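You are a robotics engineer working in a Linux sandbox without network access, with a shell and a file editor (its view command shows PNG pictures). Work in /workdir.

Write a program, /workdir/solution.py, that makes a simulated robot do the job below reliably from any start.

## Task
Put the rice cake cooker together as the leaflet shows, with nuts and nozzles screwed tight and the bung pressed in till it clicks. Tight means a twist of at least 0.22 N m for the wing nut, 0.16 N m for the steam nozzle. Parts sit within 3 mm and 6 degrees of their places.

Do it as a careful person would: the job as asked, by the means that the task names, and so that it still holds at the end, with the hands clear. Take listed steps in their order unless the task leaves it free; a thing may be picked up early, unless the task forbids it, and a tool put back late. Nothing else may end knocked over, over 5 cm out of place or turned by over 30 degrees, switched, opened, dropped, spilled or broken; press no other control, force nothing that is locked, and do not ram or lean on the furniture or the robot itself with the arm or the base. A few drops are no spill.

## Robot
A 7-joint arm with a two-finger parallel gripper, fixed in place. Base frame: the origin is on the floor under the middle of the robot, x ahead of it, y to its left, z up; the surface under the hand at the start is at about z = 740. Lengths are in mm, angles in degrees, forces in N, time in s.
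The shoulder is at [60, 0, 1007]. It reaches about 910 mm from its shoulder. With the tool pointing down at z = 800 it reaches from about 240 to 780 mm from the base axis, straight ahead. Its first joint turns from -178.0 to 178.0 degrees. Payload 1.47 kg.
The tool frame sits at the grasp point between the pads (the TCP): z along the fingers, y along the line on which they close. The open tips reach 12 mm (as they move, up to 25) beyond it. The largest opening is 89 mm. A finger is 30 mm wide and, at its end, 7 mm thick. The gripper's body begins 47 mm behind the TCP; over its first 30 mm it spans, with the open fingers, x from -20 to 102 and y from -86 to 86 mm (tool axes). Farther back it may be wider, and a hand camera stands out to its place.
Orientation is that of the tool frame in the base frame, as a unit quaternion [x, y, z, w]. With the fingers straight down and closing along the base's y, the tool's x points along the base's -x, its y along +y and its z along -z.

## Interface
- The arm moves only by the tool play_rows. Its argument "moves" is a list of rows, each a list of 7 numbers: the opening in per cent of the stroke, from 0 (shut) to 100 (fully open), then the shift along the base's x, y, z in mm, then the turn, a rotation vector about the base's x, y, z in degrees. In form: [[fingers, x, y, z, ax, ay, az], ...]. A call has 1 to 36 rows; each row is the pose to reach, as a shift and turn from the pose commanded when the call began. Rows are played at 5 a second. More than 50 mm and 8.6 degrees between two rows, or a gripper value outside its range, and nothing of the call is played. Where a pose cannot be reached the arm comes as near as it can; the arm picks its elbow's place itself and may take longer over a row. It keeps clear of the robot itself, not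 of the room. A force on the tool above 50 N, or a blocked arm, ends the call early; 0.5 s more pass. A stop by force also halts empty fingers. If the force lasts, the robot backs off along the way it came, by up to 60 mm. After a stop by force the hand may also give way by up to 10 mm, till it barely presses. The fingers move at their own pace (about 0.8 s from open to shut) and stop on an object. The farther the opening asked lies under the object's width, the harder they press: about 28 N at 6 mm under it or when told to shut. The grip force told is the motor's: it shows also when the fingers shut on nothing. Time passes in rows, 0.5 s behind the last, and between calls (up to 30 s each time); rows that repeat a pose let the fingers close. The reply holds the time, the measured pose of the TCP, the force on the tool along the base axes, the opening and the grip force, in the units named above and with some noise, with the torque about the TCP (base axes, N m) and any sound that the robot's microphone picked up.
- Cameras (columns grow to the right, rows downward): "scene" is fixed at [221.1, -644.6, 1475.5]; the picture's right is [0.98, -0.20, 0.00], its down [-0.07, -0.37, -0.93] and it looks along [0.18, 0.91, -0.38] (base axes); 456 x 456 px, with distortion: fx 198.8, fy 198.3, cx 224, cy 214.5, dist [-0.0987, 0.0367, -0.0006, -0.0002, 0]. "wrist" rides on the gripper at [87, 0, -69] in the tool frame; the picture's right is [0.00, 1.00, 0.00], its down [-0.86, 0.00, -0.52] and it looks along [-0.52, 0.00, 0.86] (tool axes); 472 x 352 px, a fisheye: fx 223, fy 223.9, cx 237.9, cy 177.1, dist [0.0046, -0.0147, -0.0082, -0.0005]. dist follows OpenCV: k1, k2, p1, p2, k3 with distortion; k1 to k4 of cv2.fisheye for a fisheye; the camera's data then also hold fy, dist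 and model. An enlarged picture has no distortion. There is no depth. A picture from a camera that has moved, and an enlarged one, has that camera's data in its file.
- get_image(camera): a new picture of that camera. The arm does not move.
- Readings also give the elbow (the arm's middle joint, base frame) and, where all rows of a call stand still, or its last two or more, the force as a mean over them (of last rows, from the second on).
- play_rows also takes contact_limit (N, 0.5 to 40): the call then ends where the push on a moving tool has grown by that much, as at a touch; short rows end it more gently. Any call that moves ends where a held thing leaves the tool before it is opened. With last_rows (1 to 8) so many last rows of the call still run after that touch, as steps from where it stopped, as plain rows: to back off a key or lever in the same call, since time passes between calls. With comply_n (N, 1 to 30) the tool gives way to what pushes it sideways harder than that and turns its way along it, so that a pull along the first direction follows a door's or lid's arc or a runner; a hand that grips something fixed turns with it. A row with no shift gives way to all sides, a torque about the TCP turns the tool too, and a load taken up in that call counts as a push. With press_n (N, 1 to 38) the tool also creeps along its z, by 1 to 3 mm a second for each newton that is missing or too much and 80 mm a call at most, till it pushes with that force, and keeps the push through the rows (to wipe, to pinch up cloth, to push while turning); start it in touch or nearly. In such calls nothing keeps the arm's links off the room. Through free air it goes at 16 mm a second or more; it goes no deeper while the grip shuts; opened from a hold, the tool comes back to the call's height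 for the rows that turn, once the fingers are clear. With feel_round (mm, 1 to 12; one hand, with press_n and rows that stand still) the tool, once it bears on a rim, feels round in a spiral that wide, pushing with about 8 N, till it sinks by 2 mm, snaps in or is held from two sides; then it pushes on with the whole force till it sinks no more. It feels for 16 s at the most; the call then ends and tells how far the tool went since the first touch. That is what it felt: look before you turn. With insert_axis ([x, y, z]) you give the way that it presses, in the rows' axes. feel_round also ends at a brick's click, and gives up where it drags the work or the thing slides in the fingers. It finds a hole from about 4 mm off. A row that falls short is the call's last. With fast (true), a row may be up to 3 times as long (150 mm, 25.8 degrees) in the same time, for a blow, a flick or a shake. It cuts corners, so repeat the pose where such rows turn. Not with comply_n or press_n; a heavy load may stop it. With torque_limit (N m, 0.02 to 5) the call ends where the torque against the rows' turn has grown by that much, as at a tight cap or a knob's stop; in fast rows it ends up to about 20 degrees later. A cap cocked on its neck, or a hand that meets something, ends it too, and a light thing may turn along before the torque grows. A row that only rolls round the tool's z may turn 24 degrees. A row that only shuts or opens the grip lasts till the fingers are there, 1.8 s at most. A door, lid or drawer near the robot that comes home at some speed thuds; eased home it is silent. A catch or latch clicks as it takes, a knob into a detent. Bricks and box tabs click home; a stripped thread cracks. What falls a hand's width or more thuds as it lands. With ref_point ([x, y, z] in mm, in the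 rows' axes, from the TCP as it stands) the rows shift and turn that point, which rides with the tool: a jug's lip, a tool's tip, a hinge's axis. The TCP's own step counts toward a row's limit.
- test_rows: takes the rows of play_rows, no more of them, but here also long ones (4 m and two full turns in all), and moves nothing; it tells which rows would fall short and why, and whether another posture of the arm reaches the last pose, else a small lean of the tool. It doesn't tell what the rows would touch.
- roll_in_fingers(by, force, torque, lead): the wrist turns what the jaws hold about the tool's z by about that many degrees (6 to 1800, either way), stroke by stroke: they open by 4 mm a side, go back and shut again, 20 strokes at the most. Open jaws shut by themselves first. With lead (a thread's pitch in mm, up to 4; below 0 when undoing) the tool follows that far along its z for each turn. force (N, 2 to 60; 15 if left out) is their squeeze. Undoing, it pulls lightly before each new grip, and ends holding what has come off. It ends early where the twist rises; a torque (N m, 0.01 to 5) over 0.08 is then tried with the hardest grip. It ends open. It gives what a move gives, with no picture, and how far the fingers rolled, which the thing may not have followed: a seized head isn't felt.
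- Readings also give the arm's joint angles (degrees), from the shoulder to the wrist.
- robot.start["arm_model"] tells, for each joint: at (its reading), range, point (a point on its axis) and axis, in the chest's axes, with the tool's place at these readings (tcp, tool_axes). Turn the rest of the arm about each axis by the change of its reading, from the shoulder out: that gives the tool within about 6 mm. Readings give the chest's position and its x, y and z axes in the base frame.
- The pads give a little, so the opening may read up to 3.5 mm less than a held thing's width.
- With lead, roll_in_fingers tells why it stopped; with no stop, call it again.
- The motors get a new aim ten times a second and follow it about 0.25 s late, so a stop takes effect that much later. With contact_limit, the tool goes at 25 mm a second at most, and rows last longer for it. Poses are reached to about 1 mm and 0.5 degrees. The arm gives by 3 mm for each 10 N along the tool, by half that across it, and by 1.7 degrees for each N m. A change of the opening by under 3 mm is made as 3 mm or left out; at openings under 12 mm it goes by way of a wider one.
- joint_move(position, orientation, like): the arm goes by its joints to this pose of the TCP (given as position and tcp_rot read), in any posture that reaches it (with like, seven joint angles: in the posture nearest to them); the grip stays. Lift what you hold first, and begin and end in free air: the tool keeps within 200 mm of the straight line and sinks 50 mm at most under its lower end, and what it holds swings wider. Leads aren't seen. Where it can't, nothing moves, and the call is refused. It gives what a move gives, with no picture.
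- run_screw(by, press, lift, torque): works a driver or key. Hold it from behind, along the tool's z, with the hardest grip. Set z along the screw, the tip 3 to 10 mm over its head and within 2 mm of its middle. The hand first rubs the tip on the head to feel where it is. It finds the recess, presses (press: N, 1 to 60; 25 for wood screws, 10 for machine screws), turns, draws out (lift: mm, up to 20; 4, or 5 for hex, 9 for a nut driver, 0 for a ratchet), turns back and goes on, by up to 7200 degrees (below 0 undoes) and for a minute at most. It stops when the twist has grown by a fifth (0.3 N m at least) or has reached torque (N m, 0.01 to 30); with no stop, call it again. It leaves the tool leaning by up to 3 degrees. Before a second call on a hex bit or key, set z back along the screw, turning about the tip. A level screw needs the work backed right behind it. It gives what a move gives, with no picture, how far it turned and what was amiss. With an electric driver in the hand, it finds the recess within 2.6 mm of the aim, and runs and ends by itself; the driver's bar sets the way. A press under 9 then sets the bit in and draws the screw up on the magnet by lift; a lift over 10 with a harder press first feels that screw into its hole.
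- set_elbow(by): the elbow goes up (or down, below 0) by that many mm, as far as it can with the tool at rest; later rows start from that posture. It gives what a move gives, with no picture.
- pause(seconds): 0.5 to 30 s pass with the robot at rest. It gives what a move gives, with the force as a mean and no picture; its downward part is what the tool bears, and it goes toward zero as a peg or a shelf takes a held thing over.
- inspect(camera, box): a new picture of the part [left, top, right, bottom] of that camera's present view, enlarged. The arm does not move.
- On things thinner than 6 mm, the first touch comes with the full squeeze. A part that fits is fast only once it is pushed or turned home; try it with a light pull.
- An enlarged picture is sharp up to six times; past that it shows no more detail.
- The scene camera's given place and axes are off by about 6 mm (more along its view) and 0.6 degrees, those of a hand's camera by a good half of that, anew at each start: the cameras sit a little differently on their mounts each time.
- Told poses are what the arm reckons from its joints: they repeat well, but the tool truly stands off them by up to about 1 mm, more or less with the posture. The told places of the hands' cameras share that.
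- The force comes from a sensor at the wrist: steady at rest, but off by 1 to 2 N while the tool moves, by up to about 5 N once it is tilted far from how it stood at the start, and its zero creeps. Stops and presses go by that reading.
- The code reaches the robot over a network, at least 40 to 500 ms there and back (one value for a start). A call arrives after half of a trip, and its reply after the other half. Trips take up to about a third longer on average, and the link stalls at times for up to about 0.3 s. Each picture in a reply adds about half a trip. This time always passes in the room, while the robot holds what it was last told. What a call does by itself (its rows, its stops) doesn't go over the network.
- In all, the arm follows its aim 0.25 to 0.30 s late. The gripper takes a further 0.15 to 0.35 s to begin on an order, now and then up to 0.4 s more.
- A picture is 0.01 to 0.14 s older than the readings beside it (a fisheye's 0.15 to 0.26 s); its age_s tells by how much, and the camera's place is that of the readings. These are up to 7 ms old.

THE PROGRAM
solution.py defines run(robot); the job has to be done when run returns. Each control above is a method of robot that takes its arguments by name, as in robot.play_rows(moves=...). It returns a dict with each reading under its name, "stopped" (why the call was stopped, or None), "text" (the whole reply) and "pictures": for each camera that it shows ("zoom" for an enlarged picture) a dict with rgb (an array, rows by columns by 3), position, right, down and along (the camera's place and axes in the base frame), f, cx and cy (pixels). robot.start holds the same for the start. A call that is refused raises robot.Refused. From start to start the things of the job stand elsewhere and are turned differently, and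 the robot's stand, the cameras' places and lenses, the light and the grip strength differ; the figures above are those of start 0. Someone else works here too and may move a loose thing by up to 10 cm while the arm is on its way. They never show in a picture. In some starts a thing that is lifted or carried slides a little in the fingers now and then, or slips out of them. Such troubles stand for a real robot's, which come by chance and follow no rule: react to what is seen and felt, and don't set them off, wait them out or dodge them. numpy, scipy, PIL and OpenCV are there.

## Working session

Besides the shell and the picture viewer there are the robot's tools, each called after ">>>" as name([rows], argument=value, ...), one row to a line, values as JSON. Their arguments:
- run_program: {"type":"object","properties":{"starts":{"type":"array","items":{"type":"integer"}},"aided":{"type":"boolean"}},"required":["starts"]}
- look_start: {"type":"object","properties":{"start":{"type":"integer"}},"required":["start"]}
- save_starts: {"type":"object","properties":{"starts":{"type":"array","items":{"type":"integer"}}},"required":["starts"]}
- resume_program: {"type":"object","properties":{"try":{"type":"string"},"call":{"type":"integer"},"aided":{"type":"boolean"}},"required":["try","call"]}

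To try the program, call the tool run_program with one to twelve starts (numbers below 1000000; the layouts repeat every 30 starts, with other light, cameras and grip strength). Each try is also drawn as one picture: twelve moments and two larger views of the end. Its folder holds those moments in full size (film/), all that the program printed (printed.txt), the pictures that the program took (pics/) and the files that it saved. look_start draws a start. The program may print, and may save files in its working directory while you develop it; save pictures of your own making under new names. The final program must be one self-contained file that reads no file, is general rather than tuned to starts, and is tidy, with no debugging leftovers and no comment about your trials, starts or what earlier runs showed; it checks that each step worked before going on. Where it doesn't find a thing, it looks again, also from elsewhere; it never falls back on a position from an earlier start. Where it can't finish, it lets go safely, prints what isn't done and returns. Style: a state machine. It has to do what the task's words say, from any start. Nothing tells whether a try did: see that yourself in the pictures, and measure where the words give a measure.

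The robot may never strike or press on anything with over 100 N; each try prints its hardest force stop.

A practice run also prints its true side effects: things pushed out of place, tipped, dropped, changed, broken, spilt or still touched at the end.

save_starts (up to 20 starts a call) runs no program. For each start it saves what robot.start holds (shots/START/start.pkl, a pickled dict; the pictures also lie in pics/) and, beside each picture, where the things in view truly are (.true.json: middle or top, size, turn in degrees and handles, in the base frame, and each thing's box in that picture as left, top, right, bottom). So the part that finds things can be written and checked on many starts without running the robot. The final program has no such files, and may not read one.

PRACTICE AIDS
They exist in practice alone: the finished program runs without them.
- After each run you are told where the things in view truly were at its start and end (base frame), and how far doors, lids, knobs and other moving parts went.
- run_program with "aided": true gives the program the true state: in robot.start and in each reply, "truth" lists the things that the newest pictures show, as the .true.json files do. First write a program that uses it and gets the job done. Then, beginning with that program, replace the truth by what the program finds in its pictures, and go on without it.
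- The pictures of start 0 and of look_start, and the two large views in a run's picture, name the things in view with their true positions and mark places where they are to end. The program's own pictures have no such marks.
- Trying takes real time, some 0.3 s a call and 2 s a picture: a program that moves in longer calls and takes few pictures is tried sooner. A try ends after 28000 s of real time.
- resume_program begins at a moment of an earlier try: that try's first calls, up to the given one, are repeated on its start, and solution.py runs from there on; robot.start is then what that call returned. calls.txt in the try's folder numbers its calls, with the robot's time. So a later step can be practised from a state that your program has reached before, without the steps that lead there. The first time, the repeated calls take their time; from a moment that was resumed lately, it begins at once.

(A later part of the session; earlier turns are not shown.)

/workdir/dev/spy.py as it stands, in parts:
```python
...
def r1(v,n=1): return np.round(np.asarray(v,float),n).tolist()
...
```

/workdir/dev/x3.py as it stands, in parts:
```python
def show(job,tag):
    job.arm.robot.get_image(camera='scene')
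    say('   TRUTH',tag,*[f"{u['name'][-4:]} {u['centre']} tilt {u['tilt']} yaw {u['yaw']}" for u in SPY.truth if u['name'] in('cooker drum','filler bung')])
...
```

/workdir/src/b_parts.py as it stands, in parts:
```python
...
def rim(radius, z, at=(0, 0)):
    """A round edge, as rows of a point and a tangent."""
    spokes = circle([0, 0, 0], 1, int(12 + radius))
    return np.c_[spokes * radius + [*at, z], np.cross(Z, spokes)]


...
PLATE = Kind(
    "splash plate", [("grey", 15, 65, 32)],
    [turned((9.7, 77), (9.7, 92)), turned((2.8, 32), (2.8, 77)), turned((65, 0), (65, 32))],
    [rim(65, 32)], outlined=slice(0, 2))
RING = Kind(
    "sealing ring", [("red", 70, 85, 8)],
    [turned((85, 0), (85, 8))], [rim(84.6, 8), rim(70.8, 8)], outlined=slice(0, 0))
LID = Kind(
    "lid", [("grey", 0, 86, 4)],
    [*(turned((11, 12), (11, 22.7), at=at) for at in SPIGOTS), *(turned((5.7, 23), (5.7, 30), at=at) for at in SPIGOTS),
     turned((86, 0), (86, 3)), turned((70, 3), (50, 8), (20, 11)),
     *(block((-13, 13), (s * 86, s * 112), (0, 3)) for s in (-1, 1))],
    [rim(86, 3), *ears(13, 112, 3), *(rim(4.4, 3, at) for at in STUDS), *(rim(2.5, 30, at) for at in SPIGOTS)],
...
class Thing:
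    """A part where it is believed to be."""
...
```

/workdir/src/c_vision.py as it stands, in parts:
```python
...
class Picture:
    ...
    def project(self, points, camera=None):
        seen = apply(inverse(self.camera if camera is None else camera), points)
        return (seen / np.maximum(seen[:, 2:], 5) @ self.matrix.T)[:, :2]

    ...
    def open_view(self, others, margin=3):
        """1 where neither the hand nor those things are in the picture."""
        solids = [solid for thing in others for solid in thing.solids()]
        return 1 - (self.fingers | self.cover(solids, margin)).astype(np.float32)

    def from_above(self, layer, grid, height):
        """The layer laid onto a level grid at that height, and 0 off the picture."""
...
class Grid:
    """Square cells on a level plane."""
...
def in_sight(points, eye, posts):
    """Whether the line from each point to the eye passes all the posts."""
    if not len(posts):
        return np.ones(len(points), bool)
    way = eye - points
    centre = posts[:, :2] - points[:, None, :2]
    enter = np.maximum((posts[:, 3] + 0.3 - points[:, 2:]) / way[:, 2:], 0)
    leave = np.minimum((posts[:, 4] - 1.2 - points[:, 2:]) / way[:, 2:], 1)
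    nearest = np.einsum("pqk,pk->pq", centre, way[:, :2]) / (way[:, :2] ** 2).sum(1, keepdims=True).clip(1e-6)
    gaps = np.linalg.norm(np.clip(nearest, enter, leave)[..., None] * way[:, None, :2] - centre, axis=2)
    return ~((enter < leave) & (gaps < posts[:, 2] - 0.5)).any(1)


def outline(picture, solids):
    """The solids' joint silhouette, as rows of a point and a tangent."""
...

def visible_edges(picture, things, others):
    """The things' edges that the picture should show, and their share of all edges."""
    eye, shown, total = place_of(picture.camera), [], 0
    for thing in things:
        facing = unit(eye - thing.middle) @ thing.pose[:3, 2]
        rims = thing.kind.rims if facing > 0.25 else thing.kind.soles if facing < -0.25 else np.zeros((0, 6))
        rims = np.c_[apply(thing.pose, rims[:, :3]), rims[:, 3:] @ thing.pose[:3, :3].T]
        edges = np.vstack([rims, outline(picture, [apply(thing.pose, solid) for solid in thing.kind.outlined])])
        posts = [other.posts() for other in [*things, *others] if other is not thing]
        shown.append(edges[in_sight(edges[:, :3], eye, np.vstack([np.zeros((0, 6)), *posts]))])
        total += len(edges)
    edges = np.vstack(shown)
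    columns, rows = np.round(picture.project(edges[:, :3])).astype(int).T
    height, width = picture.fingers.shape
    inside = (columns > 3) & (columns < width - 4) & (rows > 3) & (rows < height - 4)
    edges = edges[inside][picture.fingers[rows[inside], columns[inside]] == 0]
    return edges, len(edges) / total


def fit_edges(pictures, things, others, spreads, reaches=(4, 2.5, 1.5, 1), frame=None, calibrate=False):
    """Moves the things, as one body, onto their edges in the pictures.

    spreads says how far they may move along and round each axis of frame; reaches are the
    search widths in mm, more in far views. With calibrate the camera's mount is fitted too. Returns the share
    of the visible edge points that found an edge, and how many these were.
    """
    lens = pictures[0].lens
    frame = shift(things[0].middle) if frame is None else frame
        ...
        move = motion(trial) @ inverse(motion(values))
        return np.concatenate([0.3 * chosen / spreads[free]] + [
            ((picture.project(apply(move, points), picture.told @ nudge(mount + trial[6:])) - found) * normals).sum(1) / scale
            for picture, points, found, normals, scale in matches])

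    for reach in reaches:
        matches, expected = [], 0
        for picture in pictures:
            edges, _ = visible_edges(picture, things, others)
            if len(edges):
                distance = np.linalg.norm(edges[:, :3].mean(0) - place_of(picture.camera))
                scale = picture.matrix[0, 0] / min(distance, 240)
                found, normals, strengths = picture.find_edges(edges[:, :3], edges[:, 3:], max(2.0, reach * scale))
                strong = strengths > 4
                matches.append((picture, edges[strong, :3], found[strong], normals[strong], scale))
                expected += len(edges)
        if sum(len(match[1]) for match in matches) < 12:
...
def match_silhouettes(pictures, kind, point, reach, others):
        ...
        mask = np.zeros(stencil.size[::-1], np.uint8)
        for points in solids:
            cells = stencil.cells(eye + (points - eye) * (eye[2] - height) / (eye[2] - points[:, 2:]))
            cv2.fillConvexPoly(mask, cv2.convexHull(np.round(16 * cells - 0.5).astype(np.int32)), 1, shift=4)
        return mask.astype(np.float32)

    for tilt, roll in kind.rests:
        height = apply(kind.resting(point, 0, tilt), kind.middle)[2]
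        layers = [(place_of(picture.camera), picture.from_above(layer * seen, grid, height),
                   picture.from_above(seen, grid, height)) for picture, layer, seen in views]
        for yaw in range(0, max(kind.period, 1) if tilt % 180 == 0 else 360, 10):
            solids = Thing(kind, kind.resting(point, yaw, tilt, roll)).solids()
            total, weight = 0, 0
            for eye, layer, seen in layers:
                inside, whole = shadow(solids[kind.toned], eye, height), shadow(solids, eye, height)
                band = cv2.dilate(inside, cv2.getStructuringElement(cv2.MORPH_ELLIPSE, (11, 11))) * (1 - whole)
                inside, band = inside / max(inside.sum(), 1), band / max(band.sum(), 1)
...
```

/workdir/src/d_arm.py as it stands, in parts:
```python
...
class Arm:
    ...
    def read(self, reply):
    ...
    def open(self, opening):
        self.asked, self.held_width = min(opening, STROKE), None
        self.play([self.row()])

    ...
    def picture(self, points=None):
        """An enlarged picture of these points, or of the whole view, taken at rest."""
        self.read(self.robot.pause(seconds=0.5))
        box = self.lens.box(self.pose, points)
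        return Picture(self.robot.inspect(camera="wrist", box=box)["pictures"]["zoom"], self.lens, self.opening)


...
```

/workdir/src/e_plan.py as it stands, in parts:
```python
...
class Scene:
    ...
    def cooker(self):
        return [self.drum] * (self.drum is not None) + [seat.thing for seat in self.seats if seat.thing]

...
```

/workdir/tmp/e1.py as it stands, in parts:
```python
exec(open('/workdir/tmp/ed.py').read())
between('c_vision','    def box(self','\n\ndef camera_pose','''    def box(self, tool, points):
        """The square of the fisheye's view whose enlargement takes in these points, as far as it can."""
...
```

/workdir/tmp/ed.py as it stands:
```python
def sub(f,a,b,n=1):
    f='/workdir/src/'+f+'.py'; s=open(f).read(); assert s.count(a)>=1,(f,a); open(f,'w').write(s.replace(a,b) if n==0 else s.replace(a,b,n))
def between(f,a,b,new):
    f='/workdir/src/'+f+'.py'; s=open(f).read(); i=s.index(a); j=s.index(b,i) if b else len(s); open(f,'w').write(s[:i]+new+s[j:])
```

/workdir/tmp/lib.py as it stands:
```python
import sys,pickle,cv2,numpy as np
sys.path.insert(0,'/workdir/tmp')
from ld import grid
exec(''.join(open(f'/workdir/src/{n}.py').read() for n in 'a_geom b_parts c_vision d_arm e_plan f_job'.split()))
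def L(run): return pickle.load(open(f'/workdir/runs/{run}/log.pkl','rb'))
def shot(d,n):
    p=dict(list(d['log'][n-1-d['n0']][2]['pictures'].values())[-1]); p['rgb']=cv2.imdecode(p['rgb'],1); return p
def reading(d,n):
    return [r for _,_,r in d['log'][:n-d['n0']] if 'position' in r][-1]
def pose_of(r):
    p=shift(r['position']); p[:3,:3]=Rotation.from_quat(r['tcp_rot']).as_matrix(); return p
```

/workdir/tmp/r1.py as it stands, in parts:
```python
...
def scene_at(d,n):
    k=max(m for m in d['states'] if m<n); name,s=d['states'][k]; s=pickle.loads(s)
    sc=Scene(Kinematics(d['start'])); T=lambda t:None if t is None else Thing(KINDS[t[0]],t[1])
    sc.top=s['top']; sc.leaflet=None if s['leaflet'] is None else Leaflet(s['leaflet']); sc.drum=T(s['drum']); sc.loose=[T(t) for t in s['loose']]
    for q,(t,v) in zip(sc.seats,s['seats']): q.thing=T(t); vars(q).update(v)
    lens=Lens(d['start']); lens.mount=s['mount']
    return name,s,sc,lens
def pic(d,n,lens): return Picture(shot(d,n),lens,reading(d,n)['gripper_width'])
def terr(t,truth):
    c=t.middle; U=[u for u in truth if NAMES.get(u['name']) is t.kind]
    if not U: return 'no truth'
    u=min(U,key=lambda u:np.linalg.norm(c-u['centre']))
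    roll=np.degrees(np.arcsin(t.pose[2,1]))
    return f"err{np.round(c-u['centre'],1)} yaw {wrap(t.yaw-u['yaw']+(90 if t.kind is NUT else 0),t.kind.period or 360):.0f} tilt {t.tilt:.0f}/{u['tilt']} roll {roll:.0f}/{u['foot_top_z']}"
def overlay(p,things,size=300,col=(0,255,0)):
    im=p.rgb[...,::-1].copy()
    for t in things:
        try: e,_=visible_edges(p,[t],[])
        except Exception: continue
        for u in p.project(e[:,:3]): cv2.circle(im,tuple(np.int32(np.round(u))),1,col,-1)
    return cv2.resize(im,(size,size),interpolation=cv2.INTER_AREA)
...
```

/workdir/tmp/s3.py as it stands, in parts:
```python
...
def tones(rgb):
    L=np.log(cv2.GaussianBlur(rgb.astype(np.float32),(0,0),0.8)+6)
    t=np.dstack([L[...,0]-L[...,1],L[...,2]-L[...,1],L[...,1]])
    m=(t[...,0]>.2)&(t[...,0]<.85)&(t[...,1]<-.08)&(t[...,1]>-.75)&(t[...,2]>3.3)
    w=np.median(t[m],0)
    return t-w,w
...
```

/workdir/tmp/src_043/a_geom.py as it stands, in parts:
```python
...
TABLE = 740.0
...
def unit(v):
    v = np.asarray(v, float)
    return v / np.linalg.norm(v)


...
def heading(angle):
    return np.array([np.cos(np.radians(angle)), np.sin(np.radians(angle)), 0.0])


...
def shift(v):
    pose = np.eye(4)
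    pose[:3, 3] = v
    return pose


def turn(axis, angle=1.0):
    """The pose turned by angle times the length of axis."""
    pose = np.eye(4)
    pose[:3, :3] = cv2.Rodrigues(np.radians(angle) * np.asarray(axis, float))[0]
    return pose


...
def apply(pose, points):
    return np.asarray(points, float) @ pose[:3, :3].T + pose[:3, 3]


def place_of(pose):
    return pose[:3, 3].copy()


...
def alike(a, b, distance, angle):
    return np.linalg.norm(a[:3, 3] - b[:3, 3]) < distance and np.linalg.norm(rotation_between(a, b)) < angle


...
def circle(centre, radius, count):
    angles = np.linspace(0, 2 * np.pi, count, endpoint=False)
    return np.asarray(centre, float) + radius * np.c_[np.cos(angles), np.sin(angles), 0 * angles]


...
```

```bash
cd /workdir; grep FAIL tmp/q1.txt | awk '{print $2,$3,$4,$5,$6,$7,$11}' | sort -k2.2n | paste - - - 
```

```text
bung r100 rel-177 drum-162 R512 tilt90 	bung r101 rel-100 drum-12 R587 tilt180 	bung r127 rel-94 drum-1 R502 tilt90 
bung r129 rel-106 drum-13 R476 tilt180 	bung r136 rel48 drum-107 R688 tilt90 	bung r139 rel16 drum-158 R717 tilt90 
bung r144 rel26 drum114 R729 tilt64 	bung r151 rel33 drum-122 R721 tilt180 	bung r90 rel145 drum-123 R370 tilt0 
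bung r93 rel87 drum-167 R455 tilt180 	bung r97 rel-41 drum145 R660 tilt64 	bung r99 rel-27 drum178 R679 tilt0 
nut r109 rel-17 drum166 R689 tilt0 	nut r115 rel35 drum-143 R681 tilt0 	nut r116 rel74 drum75 R657 tilt180 
nut r124 rel-26 drum-24 R730 tilt119 	nut r146 rel-1 drum0 R762 tilt0 	nut r156 rel9 drum94 R754 tilt90 
nut r91 rel102 drum-173 R587 tilt180 	tube r100 rel-170 drum-155 R514 tilt90 	tube r104 rel50 drum154 R513 tilt0 
tube r118 rel-178 drum-74 R321 tilt90 	tube r119 rel-23 drum162 R694 tilt0 	tube r121 rel-57 drum35 R569 tilt90 
tube r134 rel-72 drum15 R650 tilt90 	tube r137 rel29 drum44 R734 tilt90 	tube r144 rel-56 drum31 R688 tilt90 
tube r152 rel109 drum-163 R564 tilt90 	tube r157 rel-24 drum-10 R758 tilt90 	tube r96 rel75 drum179 R474 tilt90 
zzle r101 rel-105 drum-4 R486 tilt0 	zzle r101 rel-76 drum9 R476 tilt0 	zzle r103 rel-141 drum-36 R426 tilt102 
zzle r103 rel-73 drum-69 R650 tilt102 	zzle r114 rel48 drum-128 R665 tilt0 	zzle r114 rel52 drum-116 R663 tilt0 
zzle r121 rel-84 drum8 R525 tilt0 	zzle r132 rel30 drum-146 R700 tilt0 	zzle r134 rel-124 drum-18 R382 tilt102 
zzle r88 rel28 drum121 R574 tilt0 	zzle r89 rel16 drum-139 R675 tilt0 	zzle r97 rel162 drum166 R522 tilt0 
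```

```bash
cd /workdir; cat > tmp/k1.py <<'E'
__name__='x'
exec(open('/workdir/tmp/r1.py').read())
exec(open('/workdir/tmp/k1f.py').read())
CASES=[('046_start61',91,RING),('046_start64',86,RING),('046_start65',83,RING),('046_start70',127,RING),('046_start62',282,LID),('046_start67',112,LID),('046_start68',158,LID),('043_start49',169,LID),('046_start69',59,PLATE),('046_start62',112,LID)]
ims=[]
for k in map(int,sys.argv[1:]) if sys.argv[1:] else range(len(CASES)):
    run,n,kind=CASES[k]; d=L(run); name,s,sc,lens=scene_at(d,n)
    ns=[m for m in range(n-11,n+1) if d['log'][m-1][0]=='inspect']; P=[pic(d,m,lens) for m in ns]
    truth=[u for m in ns for u in d['log'][m-1][2]['truth']]
    sc.loose=[t for t in sc.loose if t.kind is not kind]; t0=time.time()
    share,seen=find_askew(P,kind,sc.cooker,sc.loose+sc.card)
    print(run,kind.name,len(P),'%.2f'%share,terr(seen,truth),'%.1fs'%(time.time()-t0))
    ims+=[overlay(P[j],[seen],260) for j in (0,-1)]
cv2.imwrite('tmp/a.png',grid(ims,6))
E
cat > tmp/k1f.py <<'E'
def rim_evidence(picture, kind, cooker):
    """How much each pixel looks like the rim of a big part, but for the cooker's own edges."""
    if kind is RING:
        return picture.tones["red"]
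    edges = cv2.Canny(picture.smooth.astype(np.uint8), 40, 80)
    edges[cv2.dilate(picture.tones["other"], np.ones((5, 5))) < 0.5] = 0
    for pixel in picture.project(visible_edges(picture, cooker, [])[0][:, :3]):
        cv2.circle(edges, tuple(int(c) for c in np.round(pixel)), 4, 0, -1)
    return np.exp(-(cv2.distanceTransform(255 - edges, cv2.DIST_L2, 3) / 4) ** 2)

def find_askew(pictures, kind, cooker, others):
    radius, height = {RING: (78, 4), LID: (86, 2), PLATE: (65, 32)}[kind]
    grid, levels, span = Grid(cooker[0].middle, 280, 4.0), np.arange(-88, 241, 4.0) + TABLE, 22
    layers = [(picture, rim_evidence(picture, kind, cooker), picture.open_view(others)) for picture in pictures]
    volume = np.array([sum(picture.from_above((layer - 0.3) * seen, grid, z) for picture, layer, seen in layers)
                       if z > TABLE - 3 else np.full(grid.size, -9.0) for z in levels], np.float32)
    found = []
    for tilt in range(0, 85, 6):
        for yaw in np.linspace(0, 360, int(60 * np.sin(np.radians(tilt))) + 1, endpoint=False):
            pose = turn(heading(yaw), tilt)
            cells = np.round(apply(pose, circle(0 * Z, radius, 32)) / grid.cell).astype(int) + span
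            depth, rows, columns = np.array(volume.shape) - 2 * span
            scores = sum(volume[z:z + depth, y:y + rows, x:x + columns] for x, y, z in cells)
            z, y, x = np.array(np.unravel_index(np.argmax(scores), scores.shape)) + span
            found.append((scores.max()/32/len(pictures), Thing(kind, shift([*(grid.corner + np.array([x, y]) * grid.cell), levels[z]]) @ pose @ shift(-Z * height))))
    found.sort(key=first, reverse=True)
    starts = []
    for score, thing in found:
        if len(starts) < 5 and not any(alike(thing.pose, other.pose, 12, 14) for other in starts):
            starts.append(thing); print('   %.2f'%score,terr(thing,truth))
    fits = []
    for start in starts:
        fit_edges(pictures, [start], cooker + others, (10, 10, 10, 10, 10, 0), (6, 4, 2.5), start.pose.copy())
        for yaw in range(0, max(kind.period, 1), 10):
            seen = Thing(kind, start.pose @ turn(Z, yaw))
            fits.append((fit_edges(pictures, [seen], cooker + others, (4, 4, 4, 3, 3, 6 * bool(kind.period)), (4, 2.5, 1.5, 1), seen.pose.copy()), seen))
    fits.sort(key=lambda f:f[0][1],reverse=True); print('   ',[(round(f[0][0],2),f[0][1]) for f in fits[:6]])
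    return fits[0][0][0], fits[0][1]
E
python3 tmp/k1.py 2>&1 | sed -E 's/ roll [^ ]*//'
```

```text
   0.31 err[ 3.2  0.1 -5. ] yaw -47 tilt 66/63 925.0]
   0.16 err[3.2 0.1 7. ] yaw -38 tilt 72/63 925.0]
   0.15 err[-0.8  4.1  7. ] yaw -61 tilt 72/63 925.0]
   0.14 err[ 3.2  4.1 -5. ] yaw -29 tilt 66/63 925.0]
   0.13 err[ 7.2 -3.9 19. ] yaw -59 tilt 78/63 925.0]
Traceback (most recent call last):
  File "/workdir/tmp/k1.py", line 11, in <module>
    share,seen=find_askew(P,kind,sc.cooker,sc.loose+sc.card)
               ~~~~~~~~~~^^^^^^^^^^^^^^^^^^^^^^^^^^^^^^^^^^^
  File "<string>", line 33, in find_askew
  File "<string>", line 598, in fit_edges
  File "<string>", line 568, in visible_edges
ZeroDivisionError: division by zero
```

View /workdir/tmp/a.png

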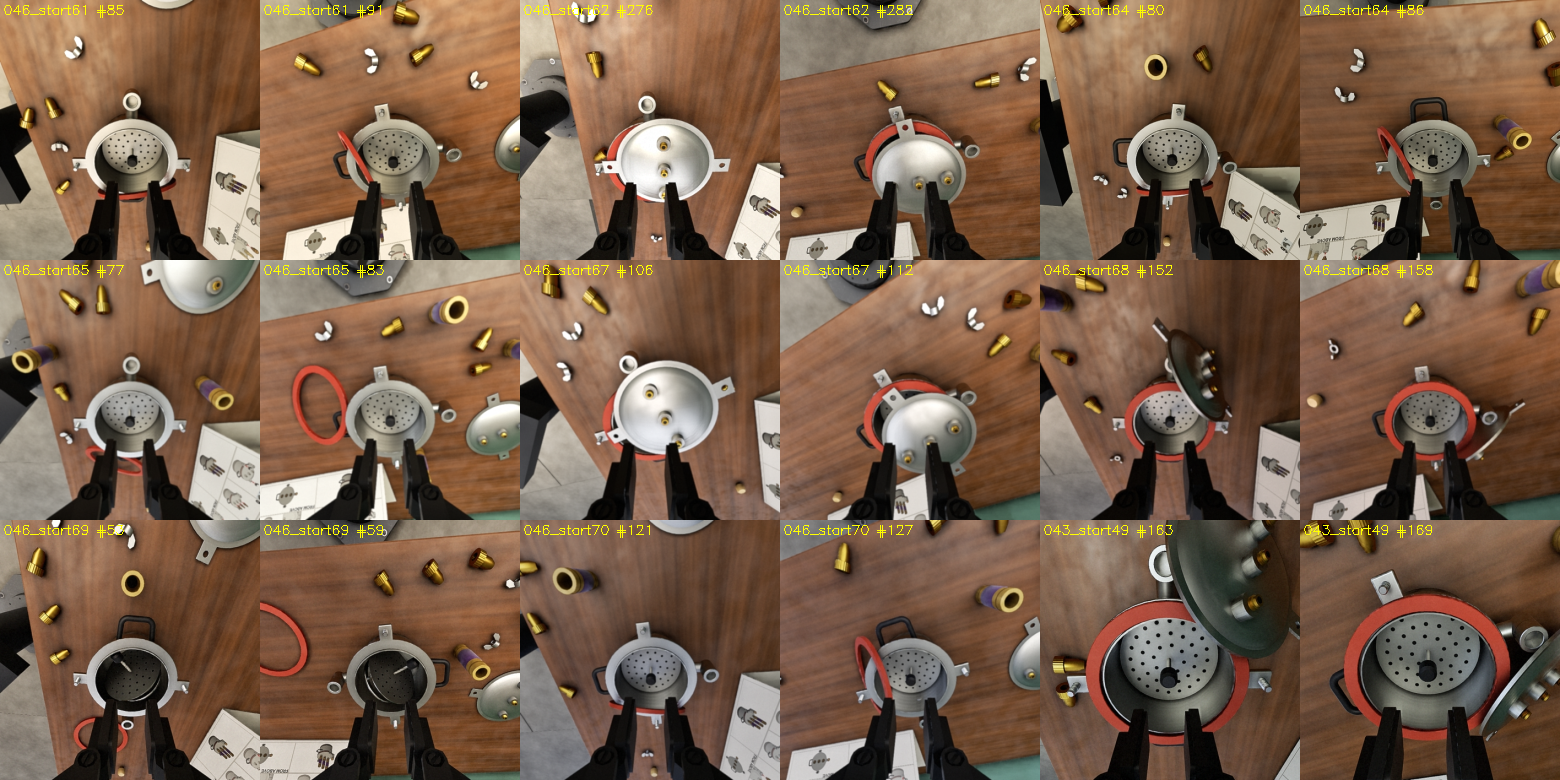

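```bash
cd /workdir; python3 - <<'E'
exec(open('tmp/ed.py').read())
sub('c_vision','len(edges) / total\n','len(edges) / total\n')
sub('c_vision','''    gaps = np.linalg.norm(np.clip(nearest, enter, leave)[..., None] * way[:, None, :2] - centre, axis=2)
    return ~((enter < leave) & (gaps < posts[:, 2] - 0.5)).any(1)''','''    least, *ends = (np.linalg.norm(share[..., None] * way[:, None, :2] - centre, axis=2)
                    for share in (np.clip(nearest, enter, leave), enter, leave))
    return ~((enter < leave) & (least < posts[:, 2] - 0.5) & (np.maximum(*ends) > posts[:, 5])).any(1)''')
between('c_vision','def visible_edges','def fit_edges','''def visible_edges(picture, things, others):
    """The things' edges that the picture should show."""
    eye, shown = place_of(picture.camera), []
    for thing in things:
        facing = unit(eye - thing.middle) @ thing.pose[:3, 2]
        rims = thing.kind.rims if facing > 0.25 else thing.kind.soles if facing < -0.25 else np.zeros((0, 6))
        rims = np.c_[apply(thing.pose, rims[:, :3]), rims[:, 3:] @ thing.pose[:3, :3].T]
        edges = np.vstack([rims, outline(picture, [apply(thing.pose, solid) for solid in thing.kind.outlined])])
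        posts = [other.posts() for other in [*things, *others] if other is not thing]
        shown.append(edges[in_sight(edges[:, :3], eye, np.vstack([np.zeros((0, 6)), *posts]))])
    edges = np.vstack(shown)
    columns, rows = np.round(picture.project(edges[:, :3])).astype(int).T
    height, width = picture.fingers.shape
    inside = (columns > 3) & (columns < width - 4) & (rows > 3) & (rows < height - 4)
    return edges[inside][picture.fingers[rows[inside], columns[inside]] == 0]


''')
sub('c_vision','edges, _ = visible_edges','edges = visible_edges')
sub('b_parts','[rim(84.6, 8), rim(70.8, 8)], outlined=slice(0, 0))','[rim(84.6, 8), rim(70.8, 8)], [rim(84.6, 0), rim(70.8, 0)],\n    outlined=slice(0, 0))')
E
sed -i 's/e,_=visible_edges/e=visible_edges/' tmp/r1.py; sed -i 's/visible_edges(picture, cooker, \[\])\[0\]/visible_edges(picture, cooker, [])/' tmp/k1f.py; python3 tmp/k1.py 2>&1 | sed -E 's/ roll.*\]//; s/yaw -?[0-9]+ //' | awk '/^   [0-9-]/{c++; if(c<=2) printf "%s |",$0; next} {c=0; print}'
```

```text
   0.31 err[ 3.2  0.1 -5. ] tilt 66/63 |   0.16 err[3.2 0.1 7. ] tilt 72/63 |    [(0.92, 207), (0.59, 98), (0.43, 91), (0.45, 74), (0.29, 49)]
046_start61 sealing ring 4 0.92 err[ 1.8 -1.1 -0.5] tilt 63/63 3.3s
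   0.35 err[0.7 2.6 6. ] tilt 60/60 |   0.19 err[  0.7   6.6 -10. ] tilt 54/60 |    [(0.89, 247), (0.58, 161), (0.39, 108), (0.43, 82), (0.36, 68)]
046_start64 sealing ring 4 0.89 err[-0.5  1.1  1.2] tilt 60/60 2.8s
   0.52 err[-4.4 -0.4 -1. ] tilt 36/33 |   0.37 err[ 7.6 -0.4 -5. ] tilt 30/33 |    [(0.9, 462), (0.54, 254), (0.32, 153), (0.29, 138), (0.3, 136)]
046_start65 sealing ring 4 0.90 err[ 0.5  0.4 -0.7] tilt 32/33 3.9s
   0.34 err[-2.6 -1.2 -1. ] tilt 60/58 |   0.24 err[ 5.4 -1.2 11. ] tilt 66/58 |    [(0.94, 252), (0.94, 252), (0.93, 251), (0.59, 222), (0.31, 59)]
046_start70 sealing ring 4 0.94 err[-0.6  0.9  0.2] tilt 57/58 3.2s
   0.30 err[-1.9  0.5 -1.1] tilt 6/4 |   0.23 err[-0.8  1.7 -9.6] tilt 18/4 |    [(0.82, 720), (0.69, 548), (0.5, 445), (0.48, 414), (0.43, 366), (0.39, 351)]
046_start62 lid 4 0.82 err[-0.4  0.2 -0.1] tilt 4/4 24.0s
   0.32 err[ 2.5 -0.7  6.9] tilt 6/4 |   0.30 err[-0.2 -0.7 -5.1] tilt 6/4 |    [(0.75, 691), (0.74, 686), (0.62, 477), (0.48, 430), (0.48, 428), (0.39, 363)]
046_start67 lid 4 0.75 err[-0.7  0.3  0.4] tilt 4/4 22.7s
   0.30 err[ 28.6 -71.7   1.7] tilt 78/71 |   0.30 err[ 15.7 -87.8  20.3] tilt 66/71 |    [(0.32, 91), (0.28, 87), (0.26, 86), (0.26, 85), (0.28, 85), (0.28, 82)]
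046_start68 lid 4 0.32 err[ 15.2 -90.9  16.9] tilt 70/71 22.1s
   0.26 err[ 37.  -58.3   1.6] tilt 54/49 |   0.25 err[  43.4 -101.5   15.3] tilt 66/49 |    [(0.33, 165), (0.32, 153), (0.28, 144), (0.31, 144), (0.29, 140), (0.29, 137)]
043_start49 lid 4 0.33 err[ 35.4 -60.9   3.1] tilt 55/49 22.4s
   0.48 err[-1.1  0.7  2.7] tilt 66/68 |   0.44 err[ 7.8 -2.3 -8. ] tilt 60/68 |    [(0.73, 335), (0.71, 328), (0.71, 326), (0.43, 185), (0.32, 114)]
046_start69 splash plate 4 0.73 err[ 0.4 -1.6 -1.6] tilt 67/68 4.0s
   0.45 err[0.1 2.  2. ] tilt 0/0 |   0.34 err[-2.1 -4.  13.7] tilt 12/0 |    [(0.86, 793), (0.86, 791), (0.74, 680), (0.64, 602), (0.6, 551), (0.59, 549)]
046_start62 lid 4 0.86 err[-0.6  0.2  0.8] tilt 0/0 24.1s
```

View /workdir/tmp/a.png

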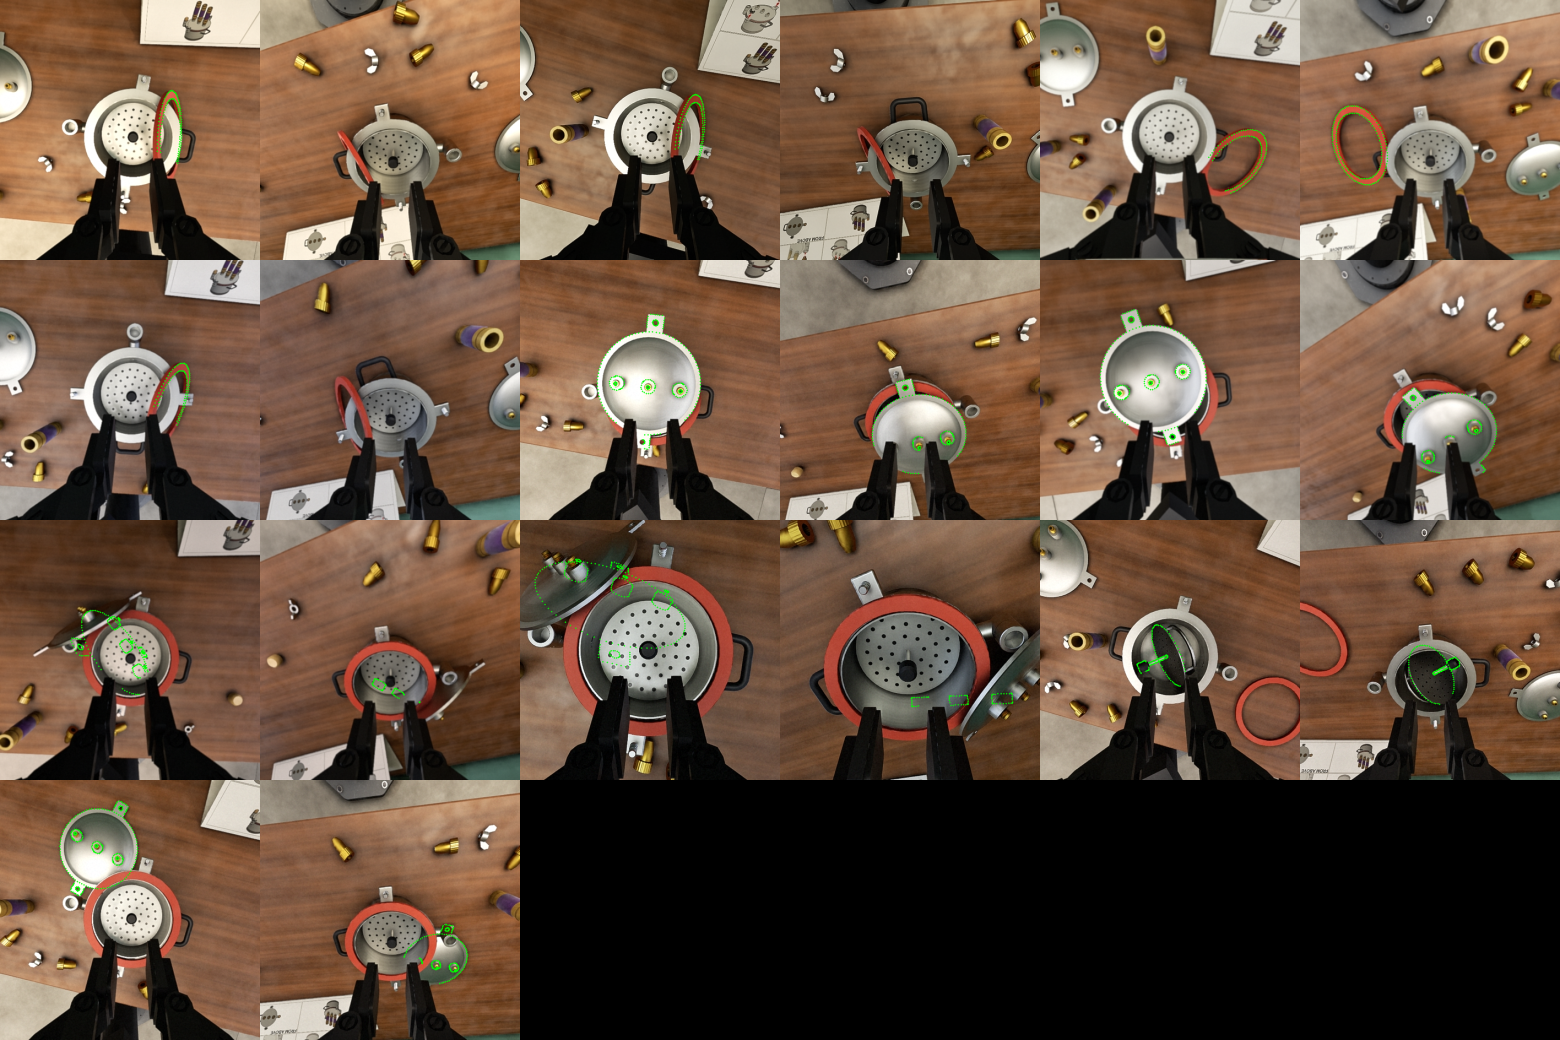

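```bash
cd /workdir; python3 - <<'E'
s=open('tmp/k1f.py').read()
s=s.replace('''    edges = cv2.Canny(picture.smooth.astype(np.uint8), 40, 80)
''','''    edges = cv2.Canny(picture.smooth.astype(np.uint8), 30, 60)
''')
s=s.replace('''    found = []
''','''    if kind is not PLATE:
        rows, columns = np.indices(grid.size) - grid.size[0] // 2
        volume[(levels < TABLE + 98)[:, None, None] & (np.hypot(rows, columns) * grid.cell < 70)] = -9
    found = []
''')
open('tmp/k1f.py','w').write(s)
E
python3 tmp/k1.py 6 7 8 2>&1 | sed -E 's/ roll.*\]//; s/yaw -?[0-9]+ //'
```

```text
   0.25 err[ 28.7 -87.4  -5.4] tilt 54/71
   0.24 err[ 55.8 -83.7   4.3] tilt 66/71
   0.24 err[-35.4 -68.8   3. ] tilt 72/71
   0.23 err[ 51.5 -68.8  -1. ] tilt 72/71
   0.23 err[ 47.2 -88.1  17.5] tilt 60/71
    [(0.31, 113), (0.27, 109), (0.3, 104), (0.32, 103), (0.26, 101), (0.28, 100)]
046_start68 lid 4 0.31 err[ 27.5 -88.7  -3.9] tilt 54/71 23.8s
   0.26 err[ -36.5 -101.1   10. ] tilt 72/49
   0.24 err[   3.3 -120.8   19.7] tilt 42/49
   0.24 err[ 16.3 -35.3  11.3] tilt 66/49
   0.24 err[  24.6 -145.    -3.5] tilt 36/49
   0.24 err[ -14.6 -108.8   21.6] tilt 54/49
    [(0.28, 142), (0.3, 141), (0.28, 138), (0.3, 132), (0.27, 131), (0.27, 129)]
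043_start49 lid 4 0.28 err[   3.3 -123.3   18.1] tilt 41/49 22.1s
   0.51 err[ 6.  -3.3 -4.1] tilt 78/68
   0.47 err[ 7.2 -4.2 -2.7] tilt 72/68
   0.47 err[  9.9 -29.9  -1.5] tilt 84/68
   0.46 err[ 6.2 -1.9 -2.7] tilt 72/68
   0.46 err[16.2 -4.9 -8. ] tilt 60/68
    [(0.72, 330), (0.72, 329), (0.39, 189), (0.39, 184), (0.39, 118)]
046_start69 splash plate 4 0.72 err[ 0.4 -1.6 -1.5] tilt 67/68 4.0s
```

```bash
cd /workdir; python3 - <<'E'
s=open('tmp/k1f.py').read()
a=s.index('def rim_evidence'); b=s.index('def find_askew')
s='''def rim_evidence(picture, kind, cooker):
    """How much each pixel looks like the rim of a big part, but for the cooker's own edges."""
    if kind is RING:
        return picture.tones["red"] - 0.3
    bare = cv2.medianBlur((picture.tones["wood"] + picture.tones["red"] > 0.5).astype(np.uint8), 5)
    edges = cv2.Canny(picture.smooth.astype(np.uint8) if kind is PLATE else 255 * bare, 40, 80)
    for pixel in picture.project(visible_edges(picture, cooker, [])[:, :3]):
        cv2.circle(edges, tuple(int(c) for c in np.round(pixel)), 4, 0, -1)
    near = np.exp(-(cv2.distanceTransform(255 - edges, cv2.DIST_L2, 3) / 4) ** 2)
    return near - (1 - near) * (0.15 + 0.85 * bare)

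'''+s[b:]
s=s.replace('(layer - 0.3) * seen','layer * seen')
open('tmp/k1f.py','w').write(s)
E
python3 tmp/k1.py 4 5 6 7 8 9 2>&1 | sed -E 's/ roll.*\]//; s/yaw -?[0-9]+ //'
```

```text
   0.31 err[-0.8  1.4  3. ] tilt 0/4
   0.14 err[-1.5 13.4  6.4] tilt 18/4
   0.13 err[-8.8  1.7 10.4] tilt 18/4
   0.12 err[10.9  7.   2.4] tilt 18/4
   0.11 err[-12.9   4.8  29.9] tilt 24/4
    [(0.82, 718), (0.49, 439), (0.49, 416), (0.42, 365), (0.4, 358), (0.36, 354)]
046_start62 lid 4 0.82 err[-0.4  0.2 -0.1] tilt 4/4 22.7s
   0.34 err[1.7 0.2 2.9] tilt 6/4
   0.15 err[ 3.4 -6.5 10.7] tilt 12/4
   0.11 err[ 31.    6.6 -18.4] tilt 54/4
   0.10 err[-172.5  183.7  -44.6] tilt 84/4
   0.10 err[-9.5 -1.3  6.7] tilt 12/4
    [(0.75, 691), (0.75, 690), (0.48, 430), (0.48, 429), (0.39, 363), (0.42, 357)]
046_start67 lid 4 0.75 err[-0.7  0.3  0.4] tilt 4/4 22.0s
   0.18 err[-163.3 -253.    -9.4] tilt 54/71
   0.17 err[10.7 -5.3 -1. ] tilt 72/71
   0.12 err[-0.6 -1.2  1.7] tilt 78/71
   0.10 err[-156.6 -310.8    1.7] tilt 78/71
   0.08 err[-176.4 -295.     0.4] tilt 84/71
    [(0.38, 166), (0.32, 159), (0.31, 155), (0.31, 153), (0.31, 153), (0.31, 150)]
046_start68 lid 4 0.38 err[  1.8  -2.6 -11.3] tilt 73/71 22.8s
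   0.12 err[-66.3  27.2   1.6] tilt 54/49
   0.11 err[-44.9  50.7  26. ] tilt 72/49
   0.10 err[-69.7  -8.   28.5] tilt 60/49
   0.09 err[-67.   12.   16.5] tilt 60/49
   0.09 err[-83.7  22.5  18.7] tilt 48/49
    [(0.4, 77), (0.42, 72), (0.34, 66), (0.4, 65), (0.34, 65), (0.32, 62)]
043_start49 lid 4 0.40 err[-62.5  10.7  25.7] tilt 56/49 19.6s
   0.72 err[-1.1  0.7  2.7] tilt 66/68
   0.68 err[ 7.8 -2.3 -8. ] tilt 60/68
   0.68 err[ 11.2 -22.4  -5.5] tilt 84/68
   0.67 err[ 7.2 -7.2 -4.1] tilt 78/68
   0.66 err[10.2 -1.9 -4.1] tilt 78/68
    [(0.71, 328), (0.71, 326), (0.46, 197), (0.4, 175), (0.32, 114)]
046_start69 splash plate 4 0.71 err[ 0.3 -1.6 -1.4] tilt 67/68 4.1s
   0.52 err[ 0.1  2.  -2. ] tilt 0/0
   0.30 err[-5.7 -0.  13.7] tilt 12/0
   0.24 err[ 5.9  4.  13.7] tilt 12/0
   0.17 err[-5.8  5.5 25.4] tilt 18/0
   0.10 err[-132.5 -359.7   70.4] tilt 84/0
    [(0.86, 791), (0.86, 791), (0.64, 602), (0.6, 550), (0.59, 549), (0.56, 528)]
046_start62 lid 4 0.86 err[-0.6  0.2  0.8] tilt 0/0 21.6s
```

```bash
cd /workdir; sed -i "s/ns=\[m for m in range(n-11,n+1)/ns=[m for m in range(n-(11 if run[:3]=='046' else int(os.environ.get('B',30))),n+1)/; s/^CASES/import os\nCASES/; s/for j in (0,-1)/for j in (range(min(len(P),6)) if sys.argv[1:] else (0,-1))/" tmp/k1.py; python3 tmp/k1.py 7 2>&1 | sed -E 's/ roll.*\]//; s/yaw -?[0-9]+ //'
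```

```text
   0.11 err[-176.8 -264.1   18. ] tilt 72/49
   0.10 err[-12.3  -7.9   8.5] tilt 60/49
   0.10 err[-135.9 -304.3   11.3] tilt 66/49
   0.07 err[-175.8 -277.    10. ] tilt 72/49
   0.05 err[-129.9 -331.5   12.7] tilt 78/49
    [(0.27, 257), (0.28, 252), (0.27, 249), (0.3, 249), (0.26, 244), (0.3, 244)]
043_start49 lid 9 0.27 err[-7. -6.  3.] tilt 56/49 31.7s
```

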